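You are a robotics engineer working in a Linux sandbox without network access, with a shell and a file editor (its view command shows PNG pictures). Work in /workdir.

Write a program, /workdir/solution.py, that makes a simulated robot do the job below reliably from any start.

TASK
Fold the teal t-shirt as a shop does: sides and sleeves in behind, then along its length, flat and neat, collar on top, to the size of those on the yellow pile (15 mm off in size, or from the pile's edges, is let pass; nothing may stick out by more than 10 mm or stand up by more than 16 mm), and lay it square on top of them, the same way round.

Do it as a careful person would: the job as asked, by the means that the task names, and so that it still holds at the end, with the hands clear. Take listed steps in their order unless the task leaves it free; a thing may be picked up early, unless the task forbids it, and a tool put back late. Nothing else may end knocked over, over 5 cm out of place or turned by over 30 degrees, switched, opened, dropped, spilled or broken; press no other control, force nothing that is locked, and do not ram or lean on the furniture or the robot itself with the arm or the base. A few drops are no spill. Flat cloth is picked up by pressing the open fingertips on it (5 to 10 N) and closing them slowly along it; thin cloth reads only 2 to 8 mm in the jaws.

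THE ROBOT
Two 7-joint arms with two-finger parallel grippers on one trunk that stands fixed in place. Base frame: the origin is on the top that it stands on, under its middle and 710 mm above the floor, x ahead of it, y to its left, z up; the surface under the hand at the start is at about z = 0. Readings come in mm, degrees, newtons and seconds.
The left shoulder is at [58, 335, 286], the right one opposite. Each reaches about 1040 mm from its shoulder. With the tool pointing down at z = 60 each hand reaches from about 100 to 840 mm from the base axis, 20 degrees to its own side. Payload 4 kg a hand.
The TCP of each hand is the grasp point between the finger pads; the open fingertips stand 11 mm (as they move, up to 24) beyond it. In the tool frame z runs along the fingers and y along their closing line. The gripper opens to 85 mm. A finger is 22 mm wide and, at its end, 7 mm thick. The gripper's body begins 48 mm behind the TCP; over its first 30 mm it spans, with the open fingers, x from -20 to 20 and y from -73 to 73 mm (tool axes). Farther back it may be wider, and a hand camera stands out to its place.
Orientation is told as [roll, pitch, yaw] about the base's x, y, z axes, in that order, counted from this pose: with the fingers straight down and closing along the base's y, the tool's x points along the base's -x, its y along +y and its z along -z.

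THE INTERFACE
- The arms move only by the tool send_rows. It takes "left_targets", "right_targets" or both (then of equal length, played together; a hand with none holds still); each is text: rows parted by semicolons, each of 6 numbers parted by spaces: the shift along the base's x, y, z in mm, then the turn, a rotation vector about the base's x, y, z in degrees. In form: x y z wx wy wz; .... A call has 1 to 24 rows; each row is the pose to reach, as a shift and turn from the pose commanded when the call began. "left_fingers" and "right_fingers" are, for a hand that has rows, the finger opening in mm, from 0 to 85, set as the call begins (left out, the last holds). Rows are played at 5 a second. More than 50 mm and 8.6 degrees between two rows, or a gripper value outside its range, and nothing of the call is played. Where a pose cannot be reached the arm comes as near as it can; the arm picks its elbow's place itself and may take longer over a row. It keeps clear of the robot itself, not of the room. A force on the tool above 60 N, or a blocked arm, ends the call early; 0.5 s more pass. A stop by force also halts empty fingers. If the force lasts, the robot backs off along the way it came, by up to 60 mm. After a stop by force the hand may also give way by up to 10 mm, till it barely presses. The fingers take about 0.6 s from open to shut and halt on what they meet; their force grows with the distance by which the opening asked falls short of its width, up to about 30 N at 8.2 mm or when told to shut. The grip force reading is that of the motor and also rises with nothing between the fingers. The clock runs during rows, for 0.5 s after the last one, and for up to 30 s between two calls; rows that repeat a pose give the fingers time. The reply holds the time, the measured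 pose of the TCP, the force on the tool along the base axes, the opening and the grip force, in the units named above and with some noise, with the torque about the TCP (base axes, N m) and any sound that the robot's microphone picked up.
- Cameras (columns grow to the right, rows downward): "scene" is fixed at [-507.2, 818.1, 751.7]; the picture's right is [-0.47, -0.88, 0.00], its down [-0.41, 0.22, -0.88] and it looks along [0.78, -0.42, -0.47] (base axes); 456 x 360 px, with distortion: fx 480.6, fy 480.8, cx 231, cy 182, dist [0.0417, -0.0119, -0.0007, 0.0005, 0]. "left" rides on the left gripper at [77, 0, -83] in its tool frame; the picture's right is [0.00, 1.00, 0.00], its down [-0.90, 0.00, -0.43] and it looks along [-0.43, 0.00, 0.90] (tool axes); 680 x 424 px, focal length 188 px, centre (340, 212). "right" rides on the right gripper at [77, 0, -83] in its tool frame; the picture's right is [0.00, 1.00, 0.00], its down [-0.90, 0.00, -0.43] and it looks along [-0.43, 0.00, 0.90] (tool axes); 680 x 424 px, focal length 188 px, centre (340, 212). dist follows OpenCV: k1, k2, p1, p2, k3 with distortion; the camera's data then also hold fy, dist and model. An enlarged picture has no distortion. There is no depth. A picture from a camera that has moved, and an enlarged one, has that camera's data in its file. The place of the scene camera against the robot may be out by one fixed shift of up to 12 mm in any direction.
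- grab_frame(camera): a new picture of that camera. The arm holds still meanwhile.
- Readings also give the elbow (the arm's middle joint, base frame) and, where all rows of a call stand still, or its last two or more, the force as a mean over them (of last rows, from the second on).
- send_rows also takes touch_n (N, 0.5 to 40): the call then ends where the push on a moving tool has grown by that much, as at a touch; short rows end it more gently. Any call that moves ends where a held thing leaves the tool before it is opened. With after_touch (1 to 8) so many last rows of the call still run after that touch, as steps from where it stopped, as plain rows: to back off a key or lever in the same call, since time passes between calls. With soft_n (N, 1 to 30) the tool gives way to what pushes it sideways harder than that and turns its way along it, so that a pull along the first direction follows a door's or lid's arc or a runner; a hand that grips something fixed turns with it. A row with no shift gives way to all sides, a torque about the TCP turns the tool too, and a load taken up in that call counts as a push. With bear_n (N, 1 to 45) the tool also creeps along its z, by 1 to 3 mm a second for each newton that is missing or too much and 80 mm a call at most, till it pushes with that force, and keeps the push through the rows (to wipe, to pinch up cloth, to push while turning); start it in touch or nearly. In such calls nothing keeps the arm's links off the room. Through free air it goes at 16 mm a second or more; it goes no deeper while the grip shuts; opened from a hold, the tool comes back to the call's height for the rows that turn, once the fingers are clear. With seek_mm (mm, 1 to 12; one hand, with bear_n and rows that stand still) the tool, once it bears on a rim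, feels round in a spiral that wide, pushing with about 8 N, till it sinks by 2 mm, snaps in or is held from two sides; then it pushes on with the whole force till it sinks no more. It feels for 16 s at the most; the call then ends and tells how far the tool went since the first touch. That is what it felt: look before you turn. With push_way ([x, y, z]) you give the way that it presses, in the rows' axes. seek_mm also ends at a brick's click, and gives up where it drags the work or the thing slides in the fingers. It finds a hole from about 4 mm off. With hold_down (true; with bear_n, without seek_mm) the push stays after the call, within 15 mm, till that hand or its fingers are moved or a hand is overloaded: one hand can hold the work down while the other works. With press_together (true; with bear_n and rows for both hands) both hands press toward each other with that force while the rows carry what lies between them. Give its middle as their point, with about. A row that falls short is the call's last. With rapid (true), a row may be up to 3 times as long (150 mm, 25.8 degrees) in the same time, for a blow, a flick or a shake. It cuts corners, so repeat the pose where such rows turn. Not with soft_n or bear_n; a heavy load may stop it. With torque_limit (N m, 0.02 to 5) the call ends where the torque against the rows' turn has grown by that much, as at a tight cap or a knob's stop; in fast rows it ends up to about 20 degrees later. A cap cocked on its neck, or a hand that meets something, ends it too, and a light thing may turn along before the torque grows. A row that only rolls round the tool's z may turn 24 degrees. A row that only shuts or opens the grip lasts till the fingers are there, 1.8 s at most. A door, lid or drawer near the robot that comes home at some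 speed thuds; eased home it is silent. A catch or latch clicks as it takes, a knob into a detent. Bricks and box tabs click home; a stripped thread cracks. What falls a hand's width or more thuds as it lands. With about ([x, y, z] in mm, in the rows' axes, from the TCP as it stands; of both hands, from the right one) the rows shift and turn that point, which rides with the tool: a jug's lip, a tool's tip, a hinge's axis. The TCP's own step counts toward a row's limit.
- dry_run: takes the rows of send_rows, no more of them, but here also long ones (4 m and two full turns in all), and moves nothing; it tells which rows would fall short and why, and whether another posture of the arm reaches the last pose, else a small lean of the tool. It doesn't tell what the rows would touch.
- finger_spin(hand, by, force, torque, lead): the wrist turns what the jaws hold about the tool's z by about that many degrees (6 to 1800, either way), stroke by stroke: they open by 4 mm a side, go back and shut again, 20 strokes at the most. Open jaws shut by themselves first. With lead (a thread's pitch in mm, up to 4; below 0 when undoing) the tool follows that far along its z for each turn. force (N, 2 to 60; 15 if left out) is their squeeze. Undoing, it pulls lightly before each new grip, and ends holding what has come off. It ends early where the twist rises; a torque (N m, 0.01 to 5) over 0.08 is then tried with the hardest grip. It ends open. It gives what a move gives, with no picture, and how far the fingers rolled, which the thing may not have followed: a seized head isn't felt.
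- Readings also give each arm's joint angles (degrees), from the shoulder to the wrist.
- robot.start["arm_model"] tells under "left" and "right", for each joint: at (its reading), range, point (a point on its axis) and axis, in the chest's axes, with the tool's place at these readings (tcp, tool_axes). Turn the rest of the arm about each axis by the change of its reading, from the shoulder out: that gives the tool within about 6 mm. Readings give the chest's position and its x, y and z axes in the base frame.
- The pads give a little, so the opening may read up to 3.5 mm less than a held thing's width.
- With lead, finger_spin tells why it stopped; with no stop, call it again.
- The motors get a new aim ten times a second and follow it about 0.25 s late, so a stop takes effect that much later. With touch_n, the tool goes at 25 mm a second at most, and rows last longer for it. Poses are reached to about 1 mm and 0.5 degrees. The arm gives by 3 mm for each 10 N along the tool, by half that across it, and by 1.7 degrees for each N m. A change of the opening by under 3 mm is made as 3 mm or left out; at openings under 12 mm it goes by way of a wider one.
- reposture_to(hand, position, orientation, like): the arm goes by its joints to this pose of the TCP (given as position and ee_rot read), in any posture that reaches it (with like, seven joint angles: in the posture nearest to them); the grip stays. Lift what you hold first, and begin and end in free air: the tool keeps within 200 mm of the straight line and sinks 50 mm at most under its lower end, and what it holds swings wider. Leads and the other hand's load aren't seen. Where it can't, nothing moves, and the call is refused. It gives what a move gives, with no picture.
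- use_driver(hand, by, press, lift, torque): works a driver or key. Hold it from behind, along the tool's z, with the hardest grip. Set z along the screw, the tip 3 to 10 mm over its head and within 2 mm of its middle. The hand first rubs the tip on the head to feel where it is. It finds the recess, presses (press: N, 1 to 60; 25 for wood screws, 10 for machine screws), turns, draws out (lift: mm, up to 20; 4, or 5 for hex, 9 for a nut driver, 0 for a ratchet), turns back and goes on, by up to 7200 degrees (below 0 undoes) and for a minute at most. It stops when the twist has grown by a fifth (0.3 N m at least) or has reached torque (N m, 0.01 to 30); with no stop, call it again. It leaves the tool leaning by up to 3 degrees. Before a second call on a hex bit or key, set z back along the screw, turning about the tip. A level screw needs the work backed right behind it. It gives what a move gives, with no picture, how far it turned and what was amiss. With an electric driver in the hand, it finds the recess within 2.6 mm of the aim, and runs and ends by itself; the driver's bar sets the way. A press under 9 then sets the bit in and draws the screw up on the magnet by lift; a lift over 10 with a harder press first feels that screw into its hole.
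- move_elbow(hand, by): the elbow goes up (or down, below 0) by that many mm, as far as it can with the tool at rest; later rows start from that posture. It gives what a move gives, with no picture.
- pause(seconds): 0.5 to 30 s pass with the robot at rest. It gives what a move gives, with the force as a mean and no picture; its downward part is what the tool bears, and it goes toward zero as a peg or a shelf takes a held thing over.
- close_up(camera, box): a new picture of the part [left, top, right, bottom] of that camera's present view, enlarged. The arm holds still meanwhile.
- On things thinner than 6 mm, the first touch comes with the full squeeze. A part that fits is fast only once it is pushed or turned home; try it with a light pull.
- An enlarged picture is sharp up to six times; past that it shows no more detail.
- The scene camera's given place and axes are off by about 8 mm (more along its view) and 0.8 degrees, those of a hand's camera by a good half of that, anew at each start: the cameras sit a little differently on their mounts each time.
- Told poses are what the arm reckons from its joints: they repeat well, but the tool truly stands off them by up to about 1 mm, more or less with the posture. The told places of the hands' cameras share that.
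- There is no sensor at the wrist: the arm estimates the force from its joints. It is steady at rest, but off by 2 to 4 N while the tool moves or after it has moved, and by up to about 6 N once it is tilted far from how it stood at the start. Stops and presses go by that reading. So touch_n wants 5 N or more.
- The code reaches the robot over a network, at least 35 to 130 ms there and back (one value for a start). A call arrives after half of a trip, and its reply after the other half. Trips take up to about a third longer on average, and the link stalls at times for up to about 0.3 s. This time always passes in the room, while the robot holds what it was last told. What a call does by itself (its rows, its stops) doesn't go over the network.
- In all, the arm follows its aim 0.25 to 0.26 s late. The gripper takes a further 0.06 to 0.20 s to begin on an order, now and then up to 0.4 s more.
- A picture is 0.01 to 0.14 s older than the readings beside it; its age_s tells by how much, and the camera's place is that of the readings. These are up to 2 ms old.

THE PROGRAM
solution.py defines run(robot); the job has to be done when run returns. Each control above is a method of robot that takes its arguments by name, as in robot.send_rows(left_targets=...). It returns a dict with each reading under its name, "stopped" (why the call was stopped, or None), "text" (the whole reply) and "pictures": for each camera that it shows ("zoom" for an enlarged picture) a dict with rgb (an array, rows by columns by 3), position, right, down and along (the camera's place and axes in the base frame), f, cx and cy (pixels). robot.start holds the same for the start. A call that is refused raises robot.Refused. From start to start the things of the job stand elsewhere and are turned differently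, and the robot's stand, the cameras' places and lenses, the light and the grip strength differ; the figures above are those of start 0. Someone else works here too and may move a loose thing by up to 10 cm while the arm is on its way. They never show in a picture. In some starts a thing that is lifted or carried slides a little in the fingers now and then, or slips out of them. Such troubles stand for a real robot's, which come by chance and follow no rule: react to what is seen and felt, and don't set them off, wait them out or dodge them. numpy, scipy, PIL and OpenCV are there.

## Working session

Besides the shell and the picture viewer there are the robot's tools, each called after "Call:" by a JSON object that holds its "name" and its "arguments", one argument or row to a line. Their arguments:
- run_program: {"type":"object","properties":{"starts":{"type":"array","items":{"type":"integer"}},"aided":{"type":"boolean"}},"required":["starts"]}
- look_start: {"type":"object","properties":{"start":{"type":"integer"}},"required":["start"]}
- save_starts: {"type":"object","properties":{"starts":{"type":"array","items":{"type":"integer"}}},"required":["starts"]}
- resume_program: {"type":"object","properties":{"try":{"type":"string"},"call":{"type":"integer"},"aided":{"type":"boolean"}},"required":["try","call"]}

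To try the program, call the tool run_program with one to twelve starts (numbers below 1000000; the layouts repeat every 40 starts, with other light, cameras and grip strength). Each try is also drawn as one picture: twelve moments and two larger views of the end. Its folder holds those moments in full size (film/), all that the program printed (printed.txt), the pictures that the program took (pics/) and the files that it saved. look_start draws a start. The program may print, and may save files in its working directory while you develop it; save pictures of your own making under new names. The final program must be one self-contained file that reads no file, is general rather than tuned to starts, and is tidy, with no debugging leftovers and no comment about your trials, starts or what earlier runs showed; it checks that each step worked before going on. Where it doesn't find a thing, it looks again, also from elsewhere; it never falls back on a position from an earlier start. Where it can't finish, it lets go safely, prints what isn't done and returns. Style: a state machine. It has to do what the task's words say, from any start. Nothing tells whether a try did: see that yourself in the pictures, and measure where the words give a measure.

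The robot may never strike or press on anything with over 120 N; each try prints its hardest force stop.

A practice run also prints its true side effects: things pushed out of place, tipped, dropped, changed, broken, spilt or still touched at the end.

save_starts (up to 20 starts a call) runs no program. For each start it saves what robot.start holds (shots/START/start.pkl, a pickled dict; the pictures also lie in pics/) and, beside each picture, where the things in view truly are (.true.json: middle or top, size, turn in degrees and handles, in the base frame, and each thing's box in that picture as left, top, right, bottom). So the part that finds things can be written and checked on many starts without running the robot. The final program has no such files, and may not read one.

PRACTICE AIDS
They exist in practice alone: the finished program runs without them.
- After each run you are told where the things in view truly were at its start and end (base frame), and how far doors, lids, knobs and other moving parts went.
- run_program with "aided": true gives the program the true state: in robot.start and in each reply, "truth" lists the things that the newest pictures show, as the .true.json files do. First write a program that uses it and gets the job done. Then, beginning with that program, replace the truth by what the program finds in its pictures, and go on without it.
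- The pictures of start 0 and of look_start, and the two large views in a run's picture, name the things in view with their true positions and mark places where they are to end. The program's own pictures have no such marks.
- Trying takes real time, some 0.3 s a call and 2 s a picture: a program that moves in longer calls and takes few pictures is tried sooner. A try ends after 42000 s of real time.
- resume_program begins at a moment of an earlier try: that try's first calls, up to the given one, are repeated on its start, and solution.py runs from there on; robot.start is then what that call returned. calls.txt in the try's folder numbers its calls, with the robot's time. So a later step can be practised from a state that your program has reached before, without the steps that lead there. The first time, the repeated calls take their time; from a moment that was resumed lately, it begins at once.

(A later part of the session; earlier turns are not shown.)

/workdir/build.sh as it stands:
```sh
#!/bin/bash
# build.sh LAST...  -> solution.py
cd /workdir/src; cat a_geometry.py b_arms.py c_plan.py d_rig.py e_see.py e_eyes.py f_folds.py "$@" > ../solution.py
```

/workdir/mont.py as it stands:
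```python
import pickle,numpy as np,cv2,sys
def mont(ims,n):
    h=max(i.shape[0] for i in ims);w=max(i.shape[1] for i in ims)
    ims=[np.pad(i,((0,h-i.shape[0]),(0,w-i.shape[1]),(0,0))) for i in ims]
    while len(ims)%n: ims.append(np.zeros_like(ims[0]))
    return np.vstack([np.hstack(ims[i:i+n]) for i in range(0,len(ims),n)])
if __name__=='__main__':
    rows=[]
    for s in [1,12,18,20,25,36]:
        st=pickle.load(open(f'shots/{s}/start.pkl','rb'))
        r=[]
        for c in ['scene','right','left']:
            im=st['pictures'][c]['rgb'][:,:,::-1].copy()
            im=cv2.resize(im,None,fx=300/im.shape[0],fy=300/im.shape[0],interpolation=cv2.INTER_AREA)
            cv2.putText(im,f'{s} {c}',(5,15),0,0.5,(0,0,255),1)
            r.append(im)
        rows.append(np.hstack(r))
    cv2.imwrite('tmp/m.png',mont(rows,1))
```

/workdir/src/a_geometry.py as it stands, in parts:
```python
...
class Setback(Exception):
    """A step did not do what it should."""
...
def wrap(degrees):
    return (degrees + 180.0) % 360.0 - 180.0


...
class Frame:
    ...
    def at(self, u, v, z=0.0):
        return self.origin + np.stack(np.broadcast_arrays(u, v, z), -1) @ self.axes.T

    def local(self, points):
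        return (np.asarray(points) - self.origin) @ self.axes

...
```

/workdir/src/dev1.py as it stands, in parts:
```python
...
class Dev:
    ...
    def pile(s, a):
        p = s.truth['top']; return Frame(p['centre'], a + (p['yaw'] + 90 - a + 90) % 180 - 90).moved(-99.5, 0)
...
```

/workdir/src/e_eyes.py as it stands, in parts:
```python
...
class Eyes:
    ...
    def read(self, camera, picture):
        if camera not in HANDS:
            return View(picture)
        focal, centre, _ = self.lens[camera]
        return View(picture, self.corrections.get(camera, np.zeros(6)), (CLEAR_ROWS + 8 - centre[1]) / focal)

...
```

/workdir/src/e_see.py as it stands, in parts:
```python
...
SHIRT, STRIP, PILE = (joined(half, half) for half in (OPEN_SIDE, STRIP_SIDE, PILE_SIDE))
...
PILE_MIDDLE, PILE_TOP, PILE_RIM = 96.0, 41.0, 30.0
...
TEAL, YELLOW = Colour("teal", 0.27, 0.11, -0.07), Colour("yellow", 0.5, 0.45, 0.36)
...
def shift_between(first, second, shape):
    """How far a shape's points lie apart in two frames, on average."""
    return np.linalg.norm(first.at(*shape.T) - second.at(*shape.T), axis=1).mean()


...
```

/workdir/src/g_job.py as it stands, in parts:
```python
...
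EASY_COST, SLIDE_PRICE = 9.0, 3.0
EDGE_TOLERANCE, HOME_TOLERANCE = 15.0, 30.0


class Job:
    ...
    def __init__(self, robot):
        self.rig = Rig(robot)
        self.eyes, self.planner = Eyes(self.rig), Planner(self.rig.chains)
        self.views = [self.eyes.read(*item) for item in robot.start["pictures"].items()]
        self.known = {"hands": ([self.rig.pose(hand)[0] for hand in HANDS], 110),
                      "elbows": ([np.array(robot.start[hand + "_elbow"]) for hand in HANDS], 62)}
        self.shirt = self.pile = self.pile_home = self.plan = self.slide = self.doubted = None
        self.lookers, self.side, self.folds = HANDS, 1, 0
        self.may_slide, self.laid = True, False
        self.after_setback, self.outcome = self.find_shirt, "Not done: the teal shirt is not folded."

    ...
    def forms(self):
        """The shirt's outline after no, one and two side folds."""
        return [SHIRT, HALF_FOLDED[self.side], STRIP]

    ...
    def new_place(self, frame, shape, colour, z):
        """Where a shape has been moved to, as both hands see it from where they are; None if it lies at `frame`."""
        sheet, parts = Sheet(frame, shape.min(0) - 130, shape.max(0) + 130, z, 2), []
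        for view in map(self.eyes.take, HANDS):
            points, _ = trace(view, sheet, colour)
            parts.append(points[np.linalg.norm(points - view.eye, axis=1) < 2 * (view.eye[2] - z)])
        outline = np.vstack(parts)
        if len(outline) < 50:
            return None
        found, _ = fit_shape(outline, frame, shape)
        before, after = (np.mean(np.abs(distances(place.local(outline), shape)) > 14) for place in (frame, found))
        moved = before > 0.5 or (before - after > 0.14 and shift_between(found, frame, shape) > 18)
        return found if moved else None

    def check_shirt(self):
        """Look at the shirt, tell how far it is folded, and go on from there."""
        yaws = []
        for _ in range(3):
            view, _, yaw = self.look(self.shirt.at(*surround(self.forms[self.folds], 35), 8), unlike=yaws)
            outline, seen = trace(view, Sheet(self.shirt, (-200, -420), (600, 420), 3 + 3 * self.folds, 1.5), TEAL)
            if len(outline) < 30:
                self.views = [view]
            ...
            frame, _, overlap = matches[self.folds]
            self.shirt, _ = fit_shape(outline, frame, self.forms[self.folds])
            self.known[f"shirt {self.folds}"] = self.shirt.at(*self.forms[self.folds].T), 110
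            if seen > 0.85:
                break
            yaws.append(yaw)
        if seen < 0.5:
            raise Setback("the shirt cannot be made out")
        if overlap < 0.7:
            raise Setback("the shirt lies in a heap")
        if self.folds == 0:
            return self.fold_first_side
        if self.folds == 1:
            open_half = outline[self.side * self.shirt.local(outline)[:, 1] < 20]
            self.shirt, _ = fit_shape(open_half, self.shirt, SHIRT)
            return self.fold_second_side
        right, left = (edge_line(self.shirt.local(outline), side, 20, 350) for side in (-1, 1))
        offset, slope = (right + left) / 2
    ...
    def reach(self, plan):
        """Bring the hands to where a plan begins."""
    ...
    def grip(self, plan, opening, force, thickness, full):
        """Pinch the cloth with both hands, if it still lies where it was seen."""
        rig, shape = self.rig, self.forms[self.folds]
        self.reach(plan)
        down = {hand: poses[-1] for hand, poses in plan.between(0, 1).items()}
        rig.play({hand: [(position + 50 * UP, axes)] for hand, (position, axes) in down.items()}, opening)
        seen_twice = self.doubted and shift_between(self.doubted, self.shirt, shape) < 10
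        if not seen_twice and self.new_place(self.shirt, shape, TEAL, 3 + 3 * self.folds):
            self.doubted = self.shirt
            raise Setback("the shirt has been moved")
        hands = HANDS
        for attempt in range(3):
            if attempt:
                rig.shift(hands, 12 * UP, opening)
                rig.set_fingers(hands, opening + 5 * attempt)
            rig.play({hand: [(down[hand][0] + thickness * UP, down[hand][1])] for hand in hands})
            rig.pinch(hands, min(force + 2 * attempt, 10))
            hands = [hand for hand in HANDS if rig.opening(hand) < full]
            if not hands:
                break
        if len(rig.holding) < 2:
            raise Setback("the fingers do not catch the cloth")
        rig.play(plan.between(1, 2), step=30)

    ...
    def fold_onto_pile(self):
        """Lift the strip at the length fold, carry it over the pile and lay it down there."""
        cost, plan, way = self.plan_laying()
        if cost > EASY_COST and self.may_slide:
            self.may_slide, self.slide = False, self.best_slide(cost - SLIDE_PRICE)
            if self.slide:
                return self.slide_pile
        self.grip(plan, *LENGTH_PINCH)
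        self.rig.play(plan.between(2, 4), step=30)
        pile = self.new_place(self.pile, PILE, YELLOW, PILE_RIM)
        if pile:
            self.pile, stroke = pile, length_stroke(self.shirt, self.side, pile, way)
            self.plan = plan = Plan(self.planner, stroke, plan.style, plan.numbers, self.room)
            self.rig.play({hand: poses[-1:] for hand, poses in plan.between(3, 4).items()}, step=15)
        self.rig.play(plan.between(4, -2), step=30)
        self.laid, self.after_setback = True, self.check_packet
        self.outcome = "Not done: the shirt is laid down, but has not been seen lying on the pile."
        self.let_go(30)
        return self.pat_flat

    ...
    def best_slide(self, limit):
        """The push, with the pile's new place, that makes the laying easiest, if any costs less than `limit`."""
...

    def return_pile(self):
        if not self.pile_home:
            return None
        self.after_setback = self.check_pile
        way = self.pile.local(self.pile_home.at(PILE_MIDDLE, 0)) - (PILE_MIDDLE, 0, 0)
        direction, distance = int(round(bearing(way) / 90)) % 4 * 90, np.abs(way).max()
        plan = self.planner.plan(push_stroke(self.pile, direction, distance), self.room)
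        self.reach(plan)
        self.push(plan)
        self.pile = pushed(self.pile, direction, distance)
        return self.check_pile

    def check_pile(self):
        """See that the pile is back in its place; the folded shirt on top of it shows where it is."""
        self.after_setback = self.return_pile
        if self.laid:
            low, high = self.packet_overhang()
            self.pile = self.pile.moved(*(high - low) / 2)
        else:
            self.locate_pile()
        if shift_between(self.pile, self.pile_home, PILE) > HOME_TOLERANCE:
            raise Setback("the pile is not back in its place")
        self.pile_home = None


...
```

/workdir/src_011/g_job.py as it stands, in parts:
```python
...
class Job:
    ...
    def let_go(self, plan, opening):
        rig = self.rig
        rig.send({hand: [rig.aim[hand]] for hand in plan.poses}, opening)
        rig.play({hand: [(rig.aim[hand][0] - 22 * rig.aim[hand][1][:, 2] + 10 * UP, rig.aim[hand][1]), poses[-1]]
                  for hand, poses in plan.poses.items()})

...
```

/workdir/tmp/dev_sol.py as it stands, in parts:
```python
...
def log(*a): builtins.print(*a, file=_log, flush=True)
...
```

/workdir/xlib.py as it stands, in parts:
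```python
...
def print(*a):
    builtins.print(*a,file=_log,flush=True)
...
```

View /workdir/tmp/m.png

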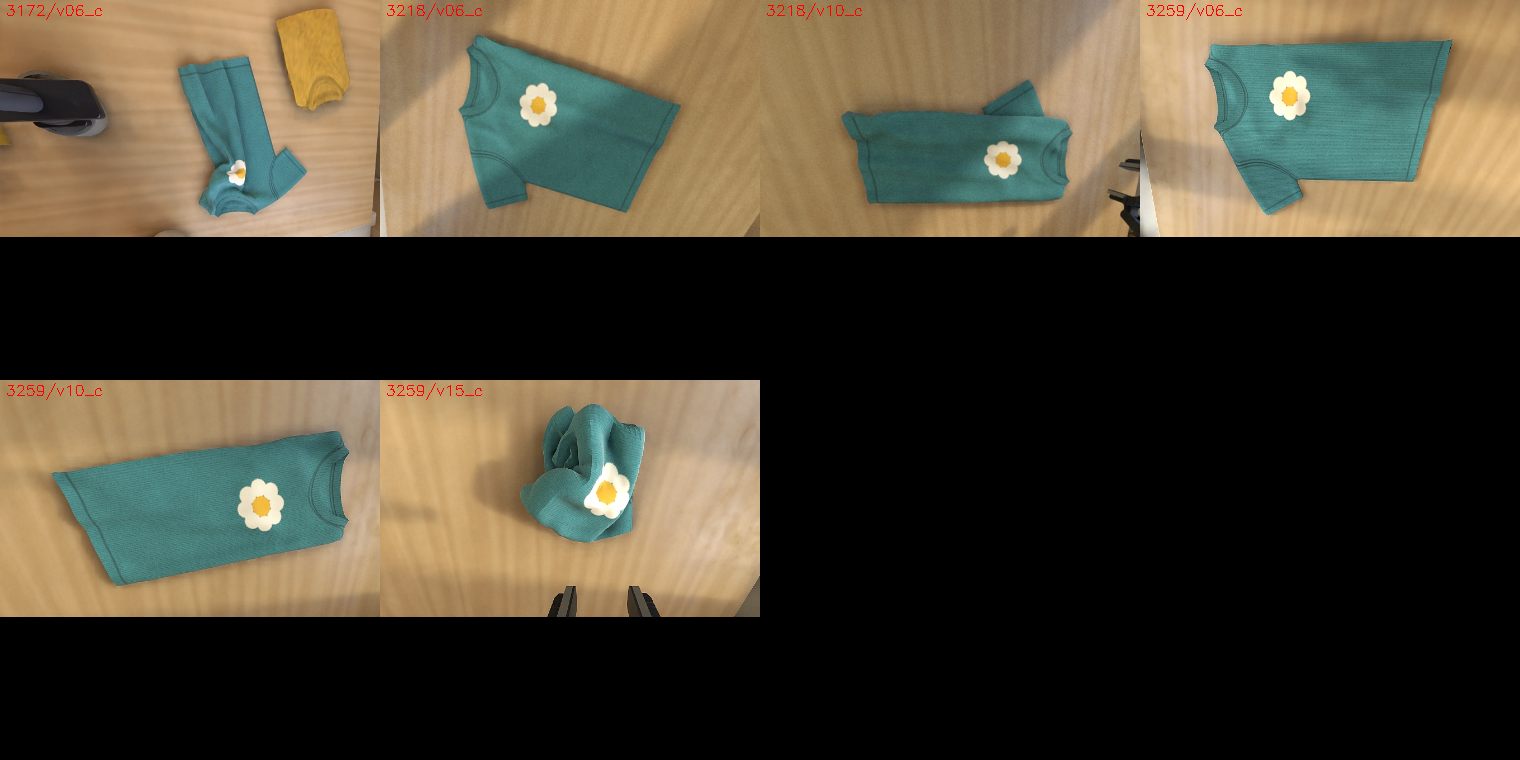

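```bash
cd /workdir; python - <<'E'
import glob,re,numpy as np
R=[]
for f in sorted(glob.glob('runs/0[345]*/log.txt')):
    L=open(f).read().split('STATE ')
    for b in L:
        if b.startswith('check_shirt'):
            o=[float(x) for x in re.findall(r'overlap ([\d.]+)',b)];s=re.findall(r'trace seen ([\d.]+)',b)
            if len(o)>=3: R.append((max(o[-3:]),int(np.argmax(o[-3:])),s[-1],f[5:-8]))
R.sort();print(len(R));print(*R[:25],sep='\n');print(np.percentile([r[0] for r in R],[5,25,50,95]))
E
grep -h "new_place ('yellow" runs/050*/log.txt; grep -h "trace seen.*packet" runs/050*/log.txt
```

```text
178
(0.35, 2, '1.00', '050_start3259')
(0.36, 2, '1.00', '050_start3259')
(0.43, 2, '0.93', '050_start3259')
(0.43, 2, '0.93', '050_start3259')
(0.76, 1, '1.00', '050_start3172')
(0.9, 2, '1.00', '044_start2163')
(0.91, 2, '1.00', '039_start2081')
(0.91, 2, '1.00', '050_start3218')
(0.92, 2, '1.00', '034_start1100')
(0.92, 2, '1.00', '038_start2081')
(0.94, 2, '1.00', '034_start1113')
(0.94, 2, '1.00', '040_start2081')
(0.94, 2, '1.00', '041_start2081')
(0.94, 2, '1.00', '042_start1100')
(0.94, 2, '1.00', '044_start2182')
(0.95, 2, '1.00', '034_start1086')
(0.95, 2, '1.00', '034_start1099')
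(0.95, 2, '1.00', '034_start1103')
(0.95, 2, '1.00', '034_start1104')
(0.95, 2, '1.00', '035_start1127')
(0.95, 2, '1.00', '035_start1151')
(0.95, 2, '1.00', '035_start1153')
(0.95, 2, '1.00', '038_start2098')
(0.95, 2, '1.00', '038_start2107')
(0.95, 2, '1.00', '044_start2173')
[0.92 0.96 0.97 0.99]
  new_place ('yellow', None)
  new_place ('yellow', None)
  new_place ('yellow', None)
  new_place ('yellow', None)
  new_place ('yellow', np.float64(83.3))
  new_place ('yellow', np.float64(24.5))
  new_place ('yellow', None)
  new_place ('yellow', None)
  new_place ('yellow', None)
  new_place ('yellow', np.float64(18.6))
  new_place ('yellow', None)
  trace seen 1.00 packet [0, 9, 0, -5]
  trace seen 1.00 packet [-1, 6, 4, -7]
  trace seen 1.00 packet [0, -1, 2, -2]
  trace seen 1.00 packet [0, -4, 0, -6]
  trace seen 1.00 packet [-1, -5, 5, -7]
  trace seen 1.00 packet [1, -2, -1, 5]
  trace seen 1.00 packet [-1, -6, 6, 2]
  trace seen 0.93 packet [1, 28, -8, 27]
  trace seen 1.00 packet [5, -1, 2, 7]
  trace seen 1.00 packet [-1, -3, 2, 1]
  trace seen 1.00 packet [-3, 8, 7, -2]
```

```bash
cd /workdir; python - <<'E'
p='src/g_job.py';s=open(p).read()
def rep(a,b):
    global s
    assert s.count(a)==1,a
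    s=s.replace(a,b)
rep("EDGE_TOLERANCE, HOME_TOLERANCE = 15.0, 30.0\n","EDGE_TOLERANCE, HOME_TOLERANCE, HOME_TURN = 15.0, 30.0, 20.0\nLEAST_OVERLAP = 0.8  # Of a neatly lying shirt with the outline that it should have.\n")
rep("self.may_slide, self.laid = True, False","self.slide_tries, self.laid = 2, False")
rep("""        return found if moved else None
""","""        return found if moved else None

    def confirm(self, frame, shape, colour, z):
        \"\"\"See that a thing still lies at `frame`, unless a second measurement has just put it there again.\"\"\"
        seen_twice = self.doubted and shift_between(self.doubted, frame, shape) < 10
        if not seen_twice and self.new_place(frame, shape, colour, z):
            self.doubted = frame
            raise Setback(f"the {colour.name} cloth has been moved")
""")
rep("""        if overlap < 0.7:
            raise Setback("the shirt lies in a heap")""","""        if overlap < LEAST_OVERLAP:
            raise Setback("the shirt lies crumpled")""")
rep("""        rig, shape = self.rig, self.forms[self.folds]
""","""        rig = self.rig
""")
rep("""        seen_twice = self.doubted and shift_between(self.doubted, self.shirt, shape) < 10
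        if not seen_twice and self.new_place(self.shirt, shape, TEAL, 3 + 3 * self.folds):
            self.doubted = self.shirt
            raise Setback("the shirt has been moved")
""","""        self.confirm(self.shirt, self.forms[self.folds], TEAL, 3 + 3 * self.folds)
""")
rep("""        if cost > EASY_COST and self.may_slide:
            self.may_slide, self.slide = False, self.best_slide(cost - SLIDE_PRICE)
""","""        if cost > EASY_COST and self.slide_tries and not self.pile_home:
            self.slide_tries -= 1
            self.slide = self.best_slide(cost - SLIDE_PRICE)
""")
rep("""        self.reach(plan)
        self.pile_home = self.pile
""","""        self.reach(plan)
        self.confirm(self.pile, PILE, YELLOW, PILE_RIM)
        self.pile_home = self.pile
""")
rep("""    def return_pile(self):
        if not self.pile_home:
            return None
        self.after_setback = self.check_pile
        way = self.pile.local(self.pile_home.at(PILE_MIDDLE, 0)) - (PILE_MIDDLE, 0, 0)
""","""    def way_home(self):
        \"\"\"From the pile's middle to where that belongs, along the pile's axes.\"\"\"
        return self.pile.local(self.pile_home.at(PILE_MIDDLE, 0)) - (PILE_MIDDLE, 0, 0)

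    def return_pile(self):
        if not self.pile_home:
            return None
        self.after_setback = self.check_pile
        way = self.way_home()
""")
rep("""        if shift_between(self.pile, self.pile_home, PILE) > HOME_TOLERANCE:
            raise Setback("the pile is not back in its place")
        self.pile_home = None
""","""        if np.linalg.norm(self.way_home()) > HOME_TOLERANCE:
            raise Setback("the pile is not back in its place")
        if abs(wrap(self.pile.heading - self.pile_home.heading)) < HOME_TURN:
            self.pile_home = None
""")
open(p,'w').write(s)
E
grep -n "may_slide" src/g_job.py; ./build.sh g_job.py devbase.py dev8.py; ./mall.sh 24 7; python msum.py 24 7; grep -h "new_place\|STATE\|SETB" tmp/o24.txt | tr '\n' ' '
```

```text
24 | 0.8 0.7 68.8 | 0.7 | 64.8 54.9 45.9 50.2 .. 6.0 slide ["Not done: the folded shirt is 20 mm off the pile's outline."] cpu 126 t 193 24 
7 | 1.5 21.7 14.1 0.8 0.6 15.4 | 0.6 | 13.8 0.0 52.3 0.6 .. 3.3 slide ["Not done: the folded shirt is 19 mm off the pile's outline."] cpu 130 t 192 24 
STATE find_shirt STATE measure_shirt STATE find_pile STATE fold_first_side   new_place ('teal', None) STATE check_shirt STATE fold_second_side   new_place ('teal', None) STATE check_shirt STATE measure_pile STATE fold_onto_pile STATE slide_pile   new_place ('yellow', None) STATE measure_pile STATE fold_onto_pile   new_place ('teal', None)   new_place ('yellow', None) STATE pat_flat STATE check_packet STATE return_pile STATE check_pile 
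```

```bash
cd /workdir; ./build.sh g_job.py; cp solution.py sol.py; awk 'length>120' solution.py; python -c "import solution"; rm -rf src_051; cp -r src src_051; cp solution.py tmp/solution_051.py
```

```text
(no output)
```

Call:
{"name": "run_program", "arguments": {
  "starts": [3424,3431,3406,3415,3417,3420,3400,3404,3413,3426,3429,3436]
}}

```text
start 3424: the program ran to its end; ended at 322 s after 106 calls; force stops 0; side effects: none; picture: runs/051_start3424/film.png
truly, at the start (base frame, mm): teal t-shirt middle [380.0, 290.0, 2.0], its own corners (two of the hem, then the upper outer ends) [[165.0, 426.0, 2.0], [186.0, 126.0, 3.0], [497.0, 67.0, 3.0], [465.0, 527.0, 3.0]], the middle of its top edge [560.0, 303.0, 2.0], 100% lying open; folded yellow t-shirt middle [420.0, 664.0, 30.0], turned -92.0 degrees; yellow shampoo bar box middle [330.0, -93.0, 15.0], turned -93.0 degrees; folded yellow t-shirt middle [414.0, 669.0, 10.0], turned -95.0 degrees; green curl butter jar middle [240.0, -100.0, 21.0], turned -97.0 degrees; purple scalp oil box middle [410.0, -160.0, 17.0], turned -88.0 degrees; silver edge balm tin middle [310.0, -185.0, 14.0], turned -81.0 degrees; pink hair mask jar middle [220.0, -185.0, 21.0], turned -86.0 degrees
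truly, at the end (base frame, mm): teal t-shirt middle [413.0, 661.0, 52.0], its own corners (two of the hem, then the upper outer ends) [[514.0, 706.0, 49.0], [505.0, 648.0, 52.0], [457.0, 687.0, 46.0], [439.0, 612.0, 55.0]], the middle of its top edge [505.0, 662.0, 52.0], 27% lying open; window handle middle [799.0, 356.0, 367.0], turned to 0.0 degrees (shut 0.0, open 90.0); folded yellow t-shirt middle [420.0, 655.0, 30.0], turned -90.0 degrees; folded yellow t-shirt middle [414.0, 658.0, 10.0], turned -92.0 degrees
truly, parts that move: window handle turns from 0 (shut) to 90 (open) degrees: 0 at the start, 0 to 0 on the way, 0 at the end
The teal shirt lies folded on the yellow pile, within 4 mm of its outline.

start 3431: the program ran to its end; ended at 335 s after 111 calls; force stops 0; side effects: none; picture: runs/051_start3431/film.png
truly, at the start (base frame, mm): teal t-shirt middle [338.0, 252.0, 2.0], its own corners (two of the hem, then the upper outer ends) [[130.0, 399.0, 2.0], [136.0, 98.0, 2.0], [443.0, 24.0, 3.0], [434.0, 484.0, 3.0]], the middle of its top edge [518.0, 255.0, 2.0], 100% lying open; yellow shampoo bar box middle [330.0, -93.0, 15.0], turned -93.0 degrees; green curl butter jar middle [240.0, -100.0, 21.0], turned -97.0 degrees; purple scalp oil box middle [410.0, -160.0, 17.0], turned -88.0 degrees; silver edge balm tin middle [310.0, -185.0, 14.0], turned -81.0 degrees; pink hair mask jar middle [220.0, -185.0, 21.0], turned -86.0 degrees; folded yellow t-shirt middle [166.0, 595.0, 30.0], turned -61.0 degrees; folded yellow t-shirt middle [157.0, 596.0, 10.0], turned -64.0 degrees; brown carton left top flap middle [395.0, -340.0, 10.0], turned to 0.0 degrees (shut 90.0, open 0.0)
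truly, at the end (base frame, mm): teal t-shirt middle [165.0, 585.0, 52.0], its own corners (two of the hem, then the upper outer ends) [[237.0, 661.0, 51.0], [258.0, 622.0, 53.0], [185.0, 643.0, 50.0], [212.0, 545.0, 55.0]], the middle of its top edge [244.0, 630.0, 56.0], 27% lying open; folded yellow t-shirt middle [172.0, 587.0, 30.0], turned -59.0 degrees; folded yellow t-shirt middle [166.0, 583.0, 10.0], turned -63.0 degrees
truly, parts that move: brown carton left top flap turns from 90 (shut) to 0 (open) degrees: 0 at the start, 0 to 0 on the way, 0 at the end; brown carton left bottom flap turns from 90 (shut) to 0 (open) degrees: 0 at the start, 0 to 0 on the way, 0 at the end; brown carton left wall turns from 90 (shut) to 0 (open) degrees: 2 at the start, 2 to 2 on the way, 2 at the end
The teal shirt lies folded on the yellow pile, within 9 mm of its outline.

start 3406: the program ran to its end; ended at 327 s after 113 calls; force stops 0; side effects: none; picture: runs/051_start3406/film.png
truly, at the start (base frame, mm): teal t-shirt middle [373.0, 279.0, 2.0], its own corners (two of the hem, then the upper outer ends) [[155.0, 410.0, 2.0], [183.0, 111.0, 2.0], [495.0, 59.0, 3.0], [452.0, 518.0, 3.0]], the middle of its top edge [552.0, 296.0, 2.0], 100% lying open; yellow shampoo bar box middle [280.0, -43.0, 15.0], turned -93.0 degrees; purple scalp oil box middle [360.0, -110.0, 17.0], turned -88.0 degrees; green curl butter jar middle [190.0, -50.0, 21.0], turned -97.0 degrees; silver edge balm tin middle [260.0, -135.0, 14.0], turned -81.0 degrees; folded yellow t-shirt middle [179.0, 667.0, 30.0], turned -69.0 degrees; pink hair mask jar middle [170.0, -135.0, 21.0], turned -86.0 degrees; folded yellow t-shirt middle [171.0, 673.0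, 10.0], turned -72.0 degrees; brown carton left top flap middle [345.0, -290.0, 10.0], turned to 0.0 degrees (shut 90.0, open 0.0); brown carton left wall middle [260.0, -290.0, 10.0], turned to 2.0 degrees (shut 90.0, open 0.0); brown carton front top flap middle [349.0, -320.0, 4.0], turned to 0.0 degrees (shut 90.0, open 0.0)
truly, at the end (base frame, mm): teal t-shirt middle [175.0, 661.0, 52.0], its own corners (two of the hem, then the upper outer ends) [[256.0, 724.0, 55.0], [266.0, 688.0, 58.0], [211.0, 716.0, 51.0], [220.0, 623.0, 56.0]], the middle of its top edge [260.0, 695.0, 62.0], 27% lying open; folded yellow t-shirt middle [183.0, 660.0, 30.0], turned -68.0 degrees; folded yellow t-shirt middle [178.0, 658.0, 10.0], turned -72.0 degrees
truly, parts that move: brown carton left top flap turns from 90 (shut) to 0 (open) degrees: 0 at the start, 0 to 0 on the way, 0 at the end; brown carton left wall turns from 90 (shut) to 0 (open) degrees: 2 at the start, 2 to 2 on the way, 2 at the end; brown carton front top flap turns from 90 (shut) to 0 (open) degrees: 0 at the start, 0 to 0 on the way, 0 at the end
The teal shirt lies folded on the yellow pile, within 6 mm of its outline.

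start 3415: the program ran to its end; ended at 325 s after 106 calls; force stops 0; side effects: none; picture: runs/051_start3415/film.png
truly, at the start (base frame, mm): teal t-shirt middle [354.0, 191.0, 2.0], its own corners (two of the hem, then the upper outer ends) [[123.0, 298.0, 2.0], [183.0, 3.0, 3.0], [498.0, -15.0, 3.0], [407.0, 436.0, 3.0]], the middle of its top edge [530.0, 226.0, 2.0], 100% lying open; folded yellow t-shirt middle [251.0, 563.0, 30.0], turned -60.0 degrees; yellow shampoo bar box middle [330.0, -143.0, 15.0], turned -93.0 degrees; folded yellow t-shirt middle [242.0, 563.0, 10.0], turned -62.0 degrees; green curl butter jar middle [240.0, -150.0, 21.0], turned -97.0 degrees; purple scalp oil box middle [410.0, -210.0, 17.0], turned -88.0 degrees; silver edge balm tin middle [310.0, -235.0, 14.0], turned -81.0 degrees; pink hair mask jar middle [220.0, -235.0, 21.0], turned -86.0 degrees
truly, at the end (base frame, mm): teal t-shirt middle [242.0, 552.0, 51.0], its own corners (two of the hem, then the upper outer ends) [[307.0, 632.0, 56.0], [337.0, 586.0, 51.0], [266.0, 600.0, 47.0], [292.0, 515.0, 55.0]], the middle of its top edge [320.0, 601.0, 50.0], 27% lying open; folded yellow t-shirt middle [254.0, 557.0, 30.0], turned -57.0 degrees; folded yellow t-shirt middle [245.0, 553.0, 10.0], turned -60.0 degrees; window handle middle [799.0, 306.0, 367.0], turned to 0.0 degrees (shut 0.0, open 90.0)
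truly, parts that move: brown carton left top flap turns from 90 (shut) to 0 (open) degrees: 0 at the start, 0 to 0 on the way, 0 at the end; brown carton left wall turns from 90 (shut) to 0 (open) degrees: 2 at the start, 2 to 2 on the way, 2 at the end; brown carton front top flap turns from 90 (shut) to 0 (open) degrees: 0 at the start, 0 to 0 on the way, 0 at the end; brown carton left bottom flap turns from 90 (shut) to 0 (open) degrees: 0 at the start, 0 to 0 on the way, 0 at the end; window handle turns from 0 (shut) to 90 (open) degrees: 0 at the start, 0 to 0 on the way, 0 at the end
The teal shirt lies folded on the yellow pile, within 6 mm of its outline.

start 3417: the program ran to its end; ended at 339 s after 107 calls; force stops 0; side effects: none; picture: runs/051_start3417/film.png
truly, at the start (base frame, mm): teal t-shirt middle [363.0, 263.0, 2.0], its own corners (two of the hem, then the upper outer ends) [[147.0, 398.0, 2.0], [170.0, 98.0, 2.0], [481.0, 41.0, 3.0], [446.0, 500.0, 3.0]], the middle of its top edge [543.0, 277.0, 2.0], 100% lying open; folded yellow t-shirt middle [281.0, 648.0, 30.0], turned -84.0 degrees; yellow shampoo bar box middle [330.0, -93.0, 15.0], turned -93.0 degrees; folded yellow t-shirt middle [275.0, 654.0, 10.0], turned -87.0 degrees; green curl butter jar middle [240.0, -100.0, 21.0], turned -97.0 degrees; purple scalp oil box middle [410.0, -160.0, 17.0], turned -88.0 degrees; silver edge balm tin middle [310.0, -185.0, 14.0], turned -81.0 degrees; pink hair mask jar middle [220.0, -185.0, 21.0], turned -86.0 degrees
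truly, at the end (base frame, mm): teal t-shirt middle [269.0, 643.0, 52.0], its own corners (two of the hem, then the upper outer ends) [[361.0, 695.0, 54.0], [365.0, 631.0, 51.0], [320.0, 670.0, 47.0], [314.0, 612.0, 57.0]], the middle of its top edge [362.0, 654.0, 52.0], 28% lying open; folded yellow t-shirt middle [281.0, 639.0, 30.0], turned -83.0 degrees; folded yellow t-shirt middle [276.0, 639.0, 10.0], turned -86.0 degrees; window handle middle [799.0, 356.0, 367.0], turned to 0.0 degrees (shut 0.0, open 90.0)
truly, parts that move: window handle turns from 0 (shut) to 90 (open) degrees: 0 at the start, 0 to 0 on the way, 0 at the end
The teal shirt lies folded on the yellow pile, within 12 mm of its outline.

start 3420: the program ran to its end; ended at 308 s after 102 calls; force stops 0; side effects: none; picture: runs/051_start3420/film.png
truly, at the start (base frame, mm): teal t-shirt middle [262.0, -28.0, 2.0], its own corners (two of the hem, then the upper outer ends) [[20.0, -106.0, 2.0], [264.0, -282.0, 2.0], [508.0, -81.0, 3.0], [135.0, 189.0, 3.0]], the middle of its top edge [368.0, 118.0, 2.0], 100% lying open; window handle middle [489.0, 357.0, 367.0], turned to 0.0 degrees (shut 0.0, open 90.0); yellow shampoo bar box middle [476.0, -292.0, 15.0], turned -48.0 degrees; green curl butter jar middle [417.0, -361.0, 21.0], turned -52.0 degrees; purple scalp oil box middle [580.0, -283.0, 17.0], turned -43.0 degrees; silver edge balm tin middle [527.0, -371.0, 14.0], turned -36.0 degrees; pink hair mask jar middle [463.0, -435.0, 21.0], turned -41.0 degrees
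truly, at the end (base frame, mm): teal t-shirt middle [-63.0, 182.0, 52.0], its own corners (two of the hem, then the upper outer ends) [[-40.0, 271.0, 52.0], [-5.0, 255.0, 54.0], [-60.0, 244.0, 50.0], [1.0, 194.0, 55.0]], the middle of its top edge [-13.0, 262.0, 55.0], 27% lying open; folded yellow t-shirt middle [-58.0, 190.0, 30.0], turned -33.0 degrees; folded yellow t-shirt middle [-68.0, 190.0, 10.0], turned -36.0 degrees; window handle middle [489.0, 357.0, 367.0], turned to 0.0 degrees (shut 0.0, open 90.0)
truly, parts that move: window handle turns from 0 (shut) to 90 (open) degrees: 0 at the start, 0 to 0 on the way, 0 at the end
The teal shirt lies folded on the yellow pile, within 4 mm of its outline.

start 3400: the program ran to its end; ended at 242 s after 89 calls; force stops 0; side effects: none; picture: runs/051_start3400/film.png
truly, at the start (base frame, mm): teal t-shirt middle [417.0, 241.0, 2.0], its own corners (two of the hem, then the upper outer ends) [[188.0, 353.0, 2.0], [242.0, 56.0, 3.0], [557.0, 32.0, 3.0], [475.0, 485.0, 3.0]], the middle of its top edge [594.0, 273.0, 2.0], 100% lying open; yellow shampoo bar box middle [330.0, -93.0, 15.0], turned -93.0 degrees; folded yellow t-shirt middle [234.0, 628.0, 30.0], turned -100.0 degrees; folded yellow t-shirt middle [227.0, 633.0, 10.0], turned -102.0 degrees; green curl butter jar middle [240.0, -100.0, 21.0], turned -97.0 degrees; purple scalp oil box middle [410.0, -160.0, 17.0], turned -88.0 degrees; silver edge balm tin middle [310.0, -185.0, 14.0], turned -81.0 degrees; pink hair mask jar middle [220.0, -185.0, 21.0], turned -86.0 degrees
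truly, at the end (base frame, mm): teal t-shirt middle [227.0, 629.0, 52.0], its own corners (two of the hem, then the upper outer ends) [[331.0, 646.0, 54.0], [304.0, 579.0, 50.0], [293.0, 650.0, 54.0], [253.0, 580.0, 54.0]], the middle of its top edge [320.0, 620.0, 48.0], 27% lying open; folded yellow t-shirt middle [234.0, 628.0, 30.0], turned -100.0 degrees; folded yellow t-shirt middle [227.0, 633.0, 10.0], turned -102.0 degrees; window handle middle [799.0, 356.0, 367.0], turned to 0.0 degrees (shut 0.0, open 90.0)
truly, parts that move: brown carton left bottom flap turns from 90 (shut) to 0 (open) degrees: 0 at the start, 0 to 0 on the way, 0 at the end; brown carton left wall turns from 90 (shut) to 0 (open) degrees: 2 at the start, 2 to 2 on the way, 2 at the end; window handle turns from 0 (shut) to 90 (open) degrees: 0 at the start, 0 to 0 on the way, 0 at the end
The teal shirt lies folded on the yellow pile, within 4 mm of its outline.

start 3404: the program ran to its end; ended at 228 s after 90 calls; force stops 0; side effects: none; picture: runs/051_start3404/film.png
truly, at the start (base frame, mm): teal t-shirt middle [380.0, 262.0, 2.0], its own corners (two of the hem, then the upper outer ends) [[167.0, 401.0, 2.0], [184.0, 100.0, 3.0], [494.0, 38.0, 3.0], [467.0, 498.0, 3.0]], the middle of its top edge [560.0, 272.0, 2.0], 100% lying open; folded yellow t-shirt middle [226.0, 637.0, 30.0], turned -106.0 degrees; yellow shampoo bar box middle [330.0, -93.0, 15.0], turned -93.0 degrees; folded yellow t-shirt middle [218.0, 643.0, 10.0], turned -109.0 degrees; green curl butter jar middle [240.0, -100.0, 21.0], turned -97.0 degrees; purple scalp oil box middle [410.0, -160.0, 17.0], turned -88.0 degrees; silver edge balm tin middle [310.0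, -185.0, 14.0], turned -81.0 degrees; pink hair mask jar middle [220.0, -185.0, 21.0], turned -86.0 degrees
truly, at the end (base frame, mm): teal t-shirt middle [216.0, 643.0, 53.0], its own corners (two of the hem, then the upper outer ends) [[318.0, 639.0, 48.0], [292.0, 594.0, 51.0], [261.0, 627.0, 46.0], [260.0, 631.0, 60.0]], the middle of its top edge [309.0, 626.0, 53.0], 27% lying open; folded yellow t-shirt middle [226.0, 637.0, 30.0], turned -106.0 degrees; folded yellow t-shirt middle [218.0, 643.0, 10.0], turned -109.0 degrees
The teal shirt lies folded on the yellow pile, within 12 mm of its outline.

start 3413: the program ran to its end; ended at 231 s after 92 calls; force stops 0; side effects: none; picture: runs/051_start3413/film.png
truly, at the start (base frame, mm): teal t-shirt middle [334.0, 141.0, 2.0], its own corners (two of the hem, then the upper outer ends) [[120.0, 279.0, 2.0], [138.0, -21.0, 2.0], [448.0, -83.0, 3.0], [421.0, 377.0, 3.0]], the middle of its top edge [514.0, 152.0, 2.0], 100% lying open; yellow shampoo bar box middle [280.0, -193.0, 15.0], turned -93.0 degrees; window handle middle [749.0, 256.0, 367.0], turned to 0.0 degrees (shut 0.0, open 90.0); folded yellow t-shirt middle [166.0, 530.0, 30.0], turned -89.0 degrees; green curl butter jar middle [190.0, -200.0, 21.0], turned -97.0 degrees; purple scalp oil box middle [360.0, -260.0, 17.0], turned -88.0 degrees; folded yellow t-shirt middle [161.0, 534.0, 10.0], turned -92.0 degrees
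truly, at the end (base frame, mm): teal t-shirt middle [157.0, 528.0, 52.0], its own corners (two of the hem, then the upper outer ends) [[250.0, 556.0, 49.0], [252.0, 501.0, 48.0], [209.0, 576.0, 50.0], [184.0, 482.0, 60.0]], the middle of its top edge [250.0, 527.0, 50.0], 26% lying open; folded yellow t-shirt middle [166.0, 530.0, 30.0], turned -89.0 degrees; folded yellow t-shirt middle [161.0, 534.0, 10.0], turned -92.0 degrees
truly, parts that move: window handle turns from 0 (shut) to 90 (open) degrees: 0 at the start, 0 to 0 on the way, 0 at the end
The teal shirt lies folded on the yellow pile, within 5 mm of its outline.

start 3426: the program ran to its end; ended at 231 s after 89 calls; force stops 0; side effects: none; picture: runs/051_start3426/film.png
truly, at the start (base frame, mm): teal t-shirt middle [350.0, 248.0, 2.0], its own corners (two of the hem, then the upper outer ends) [[132.0, 379.0, 2.0], [160.0, 80.0, 3.0], [472.0, 28.0, 3.0], [429.0, 487.0, 3.0]], the middle of its top edge [529.0, 265.0, 2.0], 100% lying open; yellow shampoo bar box middle [330.0, -93.0, 15.0], turned -93.0 degrees; green curl butter jar middle [240.0, -100.0, 21.0], turned -97.0 degrees; purple scalp oil box middle [410.0, -160.0, 17.0], turned -88.0 degrees; silver edge balm tin middle [310.0, -185.0, 14.0], turned -81.0 degrees; folded yellow t-shirt middle [154.0, 593.0, 30.0], turned -104.0 degrees; folded yellow t-shirt middle [146.0, 599.0, 10.0], turned -107.0 degrees; pink hair mask jar middle [220.0, -185.0, 21.0], turned -86.0 degrees
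truly, at the end (base frame, mm): teal t-shirt middle [144.0, 595.0, 52.0], its own corners (two of the hem, then the upper outer ends) [[246.0, 588.0, 55.0], [222.0, 541.0, 49.0], [191.0, 636.0, 51.0], [160.0, 536.0, 58.0]], the middle of its top edge [238.0, 580.0, 56.0], 27% lying open; folded yellow t-shirt middle [153.0, 594.0, 30.0], turned -104.0 degrees; folded yellow t-shirt middle [146.0, 599.0, 10.0], turned -107.0 degrees
The teal shirt lies folded on the yellow pile, within 7 mm of its outline.

start 3429: the program ran to its end; ended at 201 s after 91 calls; force stops 0; side effects: none; picture: runs/051_start3429/film.png
truly, at the start (base frame, mm): teal t-shirt middle [499.0, 86.0, 2.0], its own corners (two of the hem, then the upper outer ends) [[385.0, -141.0, 2.0], [682.0, -90.0, 2.0], [709.0, 225.0, 3.0], [255.0, 147.0, 3.0]], the middle of its top edge [469.0, 264.0, 2.0], 100% lying open; folded yellow t-shirt middle [180.0, -74.0, 30.0], turned -20.0 degrees; green curl butter jar middle [850.0, -60.0, 21.0], turned -7.0 degrees; folded yellow t-shirt middle [174.0, -82.0, 10.0], turned -23.0 degrees; yellow shampoo bar box middle [843.0, 30.0, 15.0], turned -3.0 degrees
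truly, at the end (base frame, mm): teal t-shirt middle [180.0, -82.0, 53.0], its own corners (two of the hem, then the upper outer ends) [[182.0, 30.0, 49.0], [219.0, 0.0, 56.0], [161.0, -24.0, 52.0], [232.0, -72.0, 56.0]], the middle of its top edge [211.0, 6.0, 56.0], 27% lying open; folded yellow t-shirt middle [180.0, -74.0, 30.0], turned -20.0 degrees; folded yellow t-shirt middle [174.0, -82.0, 10.0], turned -23.0 degrees
The teal shirt lies folded on the yellow pile, within 3 mm of its outline.

start 3436: the program ran to its end; ended at 228 s after 95 calls; force stops 0; side effects: none; picture: runs/051_start3436/film.png
truly, at the start (base frame, mm): teal t-shirt middle [331.0, 178.0, 2.0], its own corners (two of the hem, then the upper outer ends) [[150.0, 357.0, 2.0], [106.0, 59.0, 3.0], [398.0, -64.0, 3.0], [464.0, 392.0, 3.0]], the middle of its top edge [509.0, 152.0, 2.0], 100% lying open; yellow shampoo bar box middle [280.0, -143.0, 15.0], turned -93.0 degrees; purple scalp oil box middle [360.0, -210.0, 17.0], turned -88.0 degrees; green curl butter jar middle [190.0, -150.0, 21.0], turned -97.0 degrees; window handle middle [749.0, 306.0, 367.0], turned to 0.0 degrees (shut 0.0, open 90.0); silver edge balm tin middle [260.0, -235.0, 14.0], turned -81.0 degrees; pink hair mask jar middle [170.0, -235.0, 21.0], turned -86.0 degrees; folded yellow t-shirt middle [128.0, 516.0, 30.0], turned -82.0 degrees; folded yellow t-shirt middle [121.0, 523.0, 10.0], turned -85.0 degrees
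truly, at the end (base frame, mm): teal t-shirt middle [122.0, 509.0, 52.0], its own corners (two of the hem, then the upper outer ends) [[215.0, 557.0, 55.0], [213.0, 504.0, 52.0], [181.0, 534.0, 46.0], [160.0, 464.0, 59.0]], the middle of its top edge [215.0, 526.0, 53.0], 28% lying open; folded yellow t-shirt middle [127.0, 516.0, 30.0], turned -82.0 degrees; folded yellow t-shirt middle [121.0, 523.0, 10.0], turned -85.0 degrees
truly, parts that move: window handle turns from 0 (shut) to 90 (open) degrees: 0 at the start, 0 to 0 on the way, 0 at the end
The teal shirt lies folded on the yellow pile, within 12 mm of its outline.
```

```bash
cd /workdir; cmp solution.py tmp/solution_051.py && echo same; python - <<'E'
s=open('fin.py').read()
if '3424:' not in s:
    s=s.replace("ENDS={","ENDS={3424:(420,655,-90),3431:(172,587,-59),3406:(183,660,-68),3415:(254,557,-57),3417:(281,639,-83),3420:(-58,190,-33),")
open('fin.py','w').write(s)
E
python fin.py '051*'
```

```text
same
3400 views 2 crease -1 collar +2 right +4 left -1 | dlen +1 dwid +3 widths [154. 163. 174. 181. 181.] | ile, within 4 mm of its outline.
3404 views 2 crease +2 collar -1 right -9 left +4 | dlen +0 dwid -5 widths [160. 165. 170. 174. 172.] | le, within 12 mm of its outline.
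3406 views 2 crease -0 collar +1 right -6 left -1 | dlen +0 dwid -7 widths [151. 159. 167. 172. 173.] | ile, within 6 mm of its outline.
3413 views 2 crease +6 collar -4 right +3 left -5 | dlen +2 dwid -2 widths [152. 159. 169. 176. 173.] | ile, within 5 mm of its outline.
3415 views 2 crease +7 collar -4 right +3 left -5 | dlen +2 dwid -2 widths [153. 164. 173. 175. 169.] | ile, within 6 mm of its outline.
3417 views 2 crease +7 collar -5 right +2 left +9 | dlen +1 dwid +11 widths [154. 167. 182. 191. 166.] | le, within 12 mm of its outline.
3420 views 0 crease +2 collar -4 right +3 left -5 | dlen -3 dwid -2 widths [145. 155. 166. 178. 160.] | ile, within 4 mm of its outline.
3424 views 2 crease +2 collar +0 right +0 left +3 | dlen +2 dwid +3 widths [157. 168. 176. 183. 180.] | ile, within 4 mm of its outline.
3426 views 2 crease +2 collar +1 right -4 left -3 | dlen +2 dwid -7 widths [160. 162. 169. 173. 173.] | ile, within 7 mm of its outline.
3429 views 2 crease +0 collar +0 right +2 left -5 | dlen +1 dwid -3 widths [157. 164. 171. 176. 175.] | ile, within 3 mm of its outline.
3431 views 2 crease -1 collar -4 right -7 left -3 | dlen -5 dwid -10 widths [161. 159. 167. 168. 168.] | ile, within 9 mm of its outline.
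3436 views 2 crease +0 collar -0 right +15 left -5 | dlen +0 dwid +10 widths [159. 165. 179. 188. 183.] | le, within 12 mm of its outline.
n views crease collar right left | R,L at crease | R,L at shoulder | crease angle, rect angle
[[3400.     2.    -1.5    2.5    4.    -1.   -75.    79.   -93.    88.    -2.2    0. ]
 [3404.     2.     1.5   -1.5   -9.     4.   -79.    81.   -81.    94.    -0.5    0.6]
 [3406.     2.    -0.5    0.5   -6.    -1.   -71.    80.   -84.    89.    -0.1    0. ]
 [3413.     2.     5.5   -3.5    3.    -5.   -74.    78.   -93.    84.    -0.1    0. ]
 [3415.     2.     6.5   -4.5    3.    -5.   -71.    82.   -93.    84.     1.    -1.1]
 [3417.     2.     6.5   -5.5    2.     9.   -72.    82.   -90.    97.     0.4    0. ]
 [3424.     2.     1.5    0.5    0.     3.   -73.    84.   -90.    93.    -1.1    0. ]
 [3426.     2.     1.5    0.5   -4.    -3.   -80.    80.   -86.    87.    -0.4    0. ]
 [3429.     2.     0.5    0.5    2.    -5.   -77.    80.   -92.    85.     0.2    0. ]
 [3431.     2.    -1.5   -3.5   -7.    -3.   -75.    86.   -82.    86.    -0.7    0. ]
 [3436.     2.     0.5   -0.5   15.    -5.   -83.    76.  -105.    84.     0.1    1.7]]
[  1.9  -1.3   0.3  -1.1 -75.5  80.7 -89.9  88.3  -0.3   0.1]
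[2.8 2.4 6.4 4.4 3.7 2.6 6.4 4.3 0.8 0.6]
```

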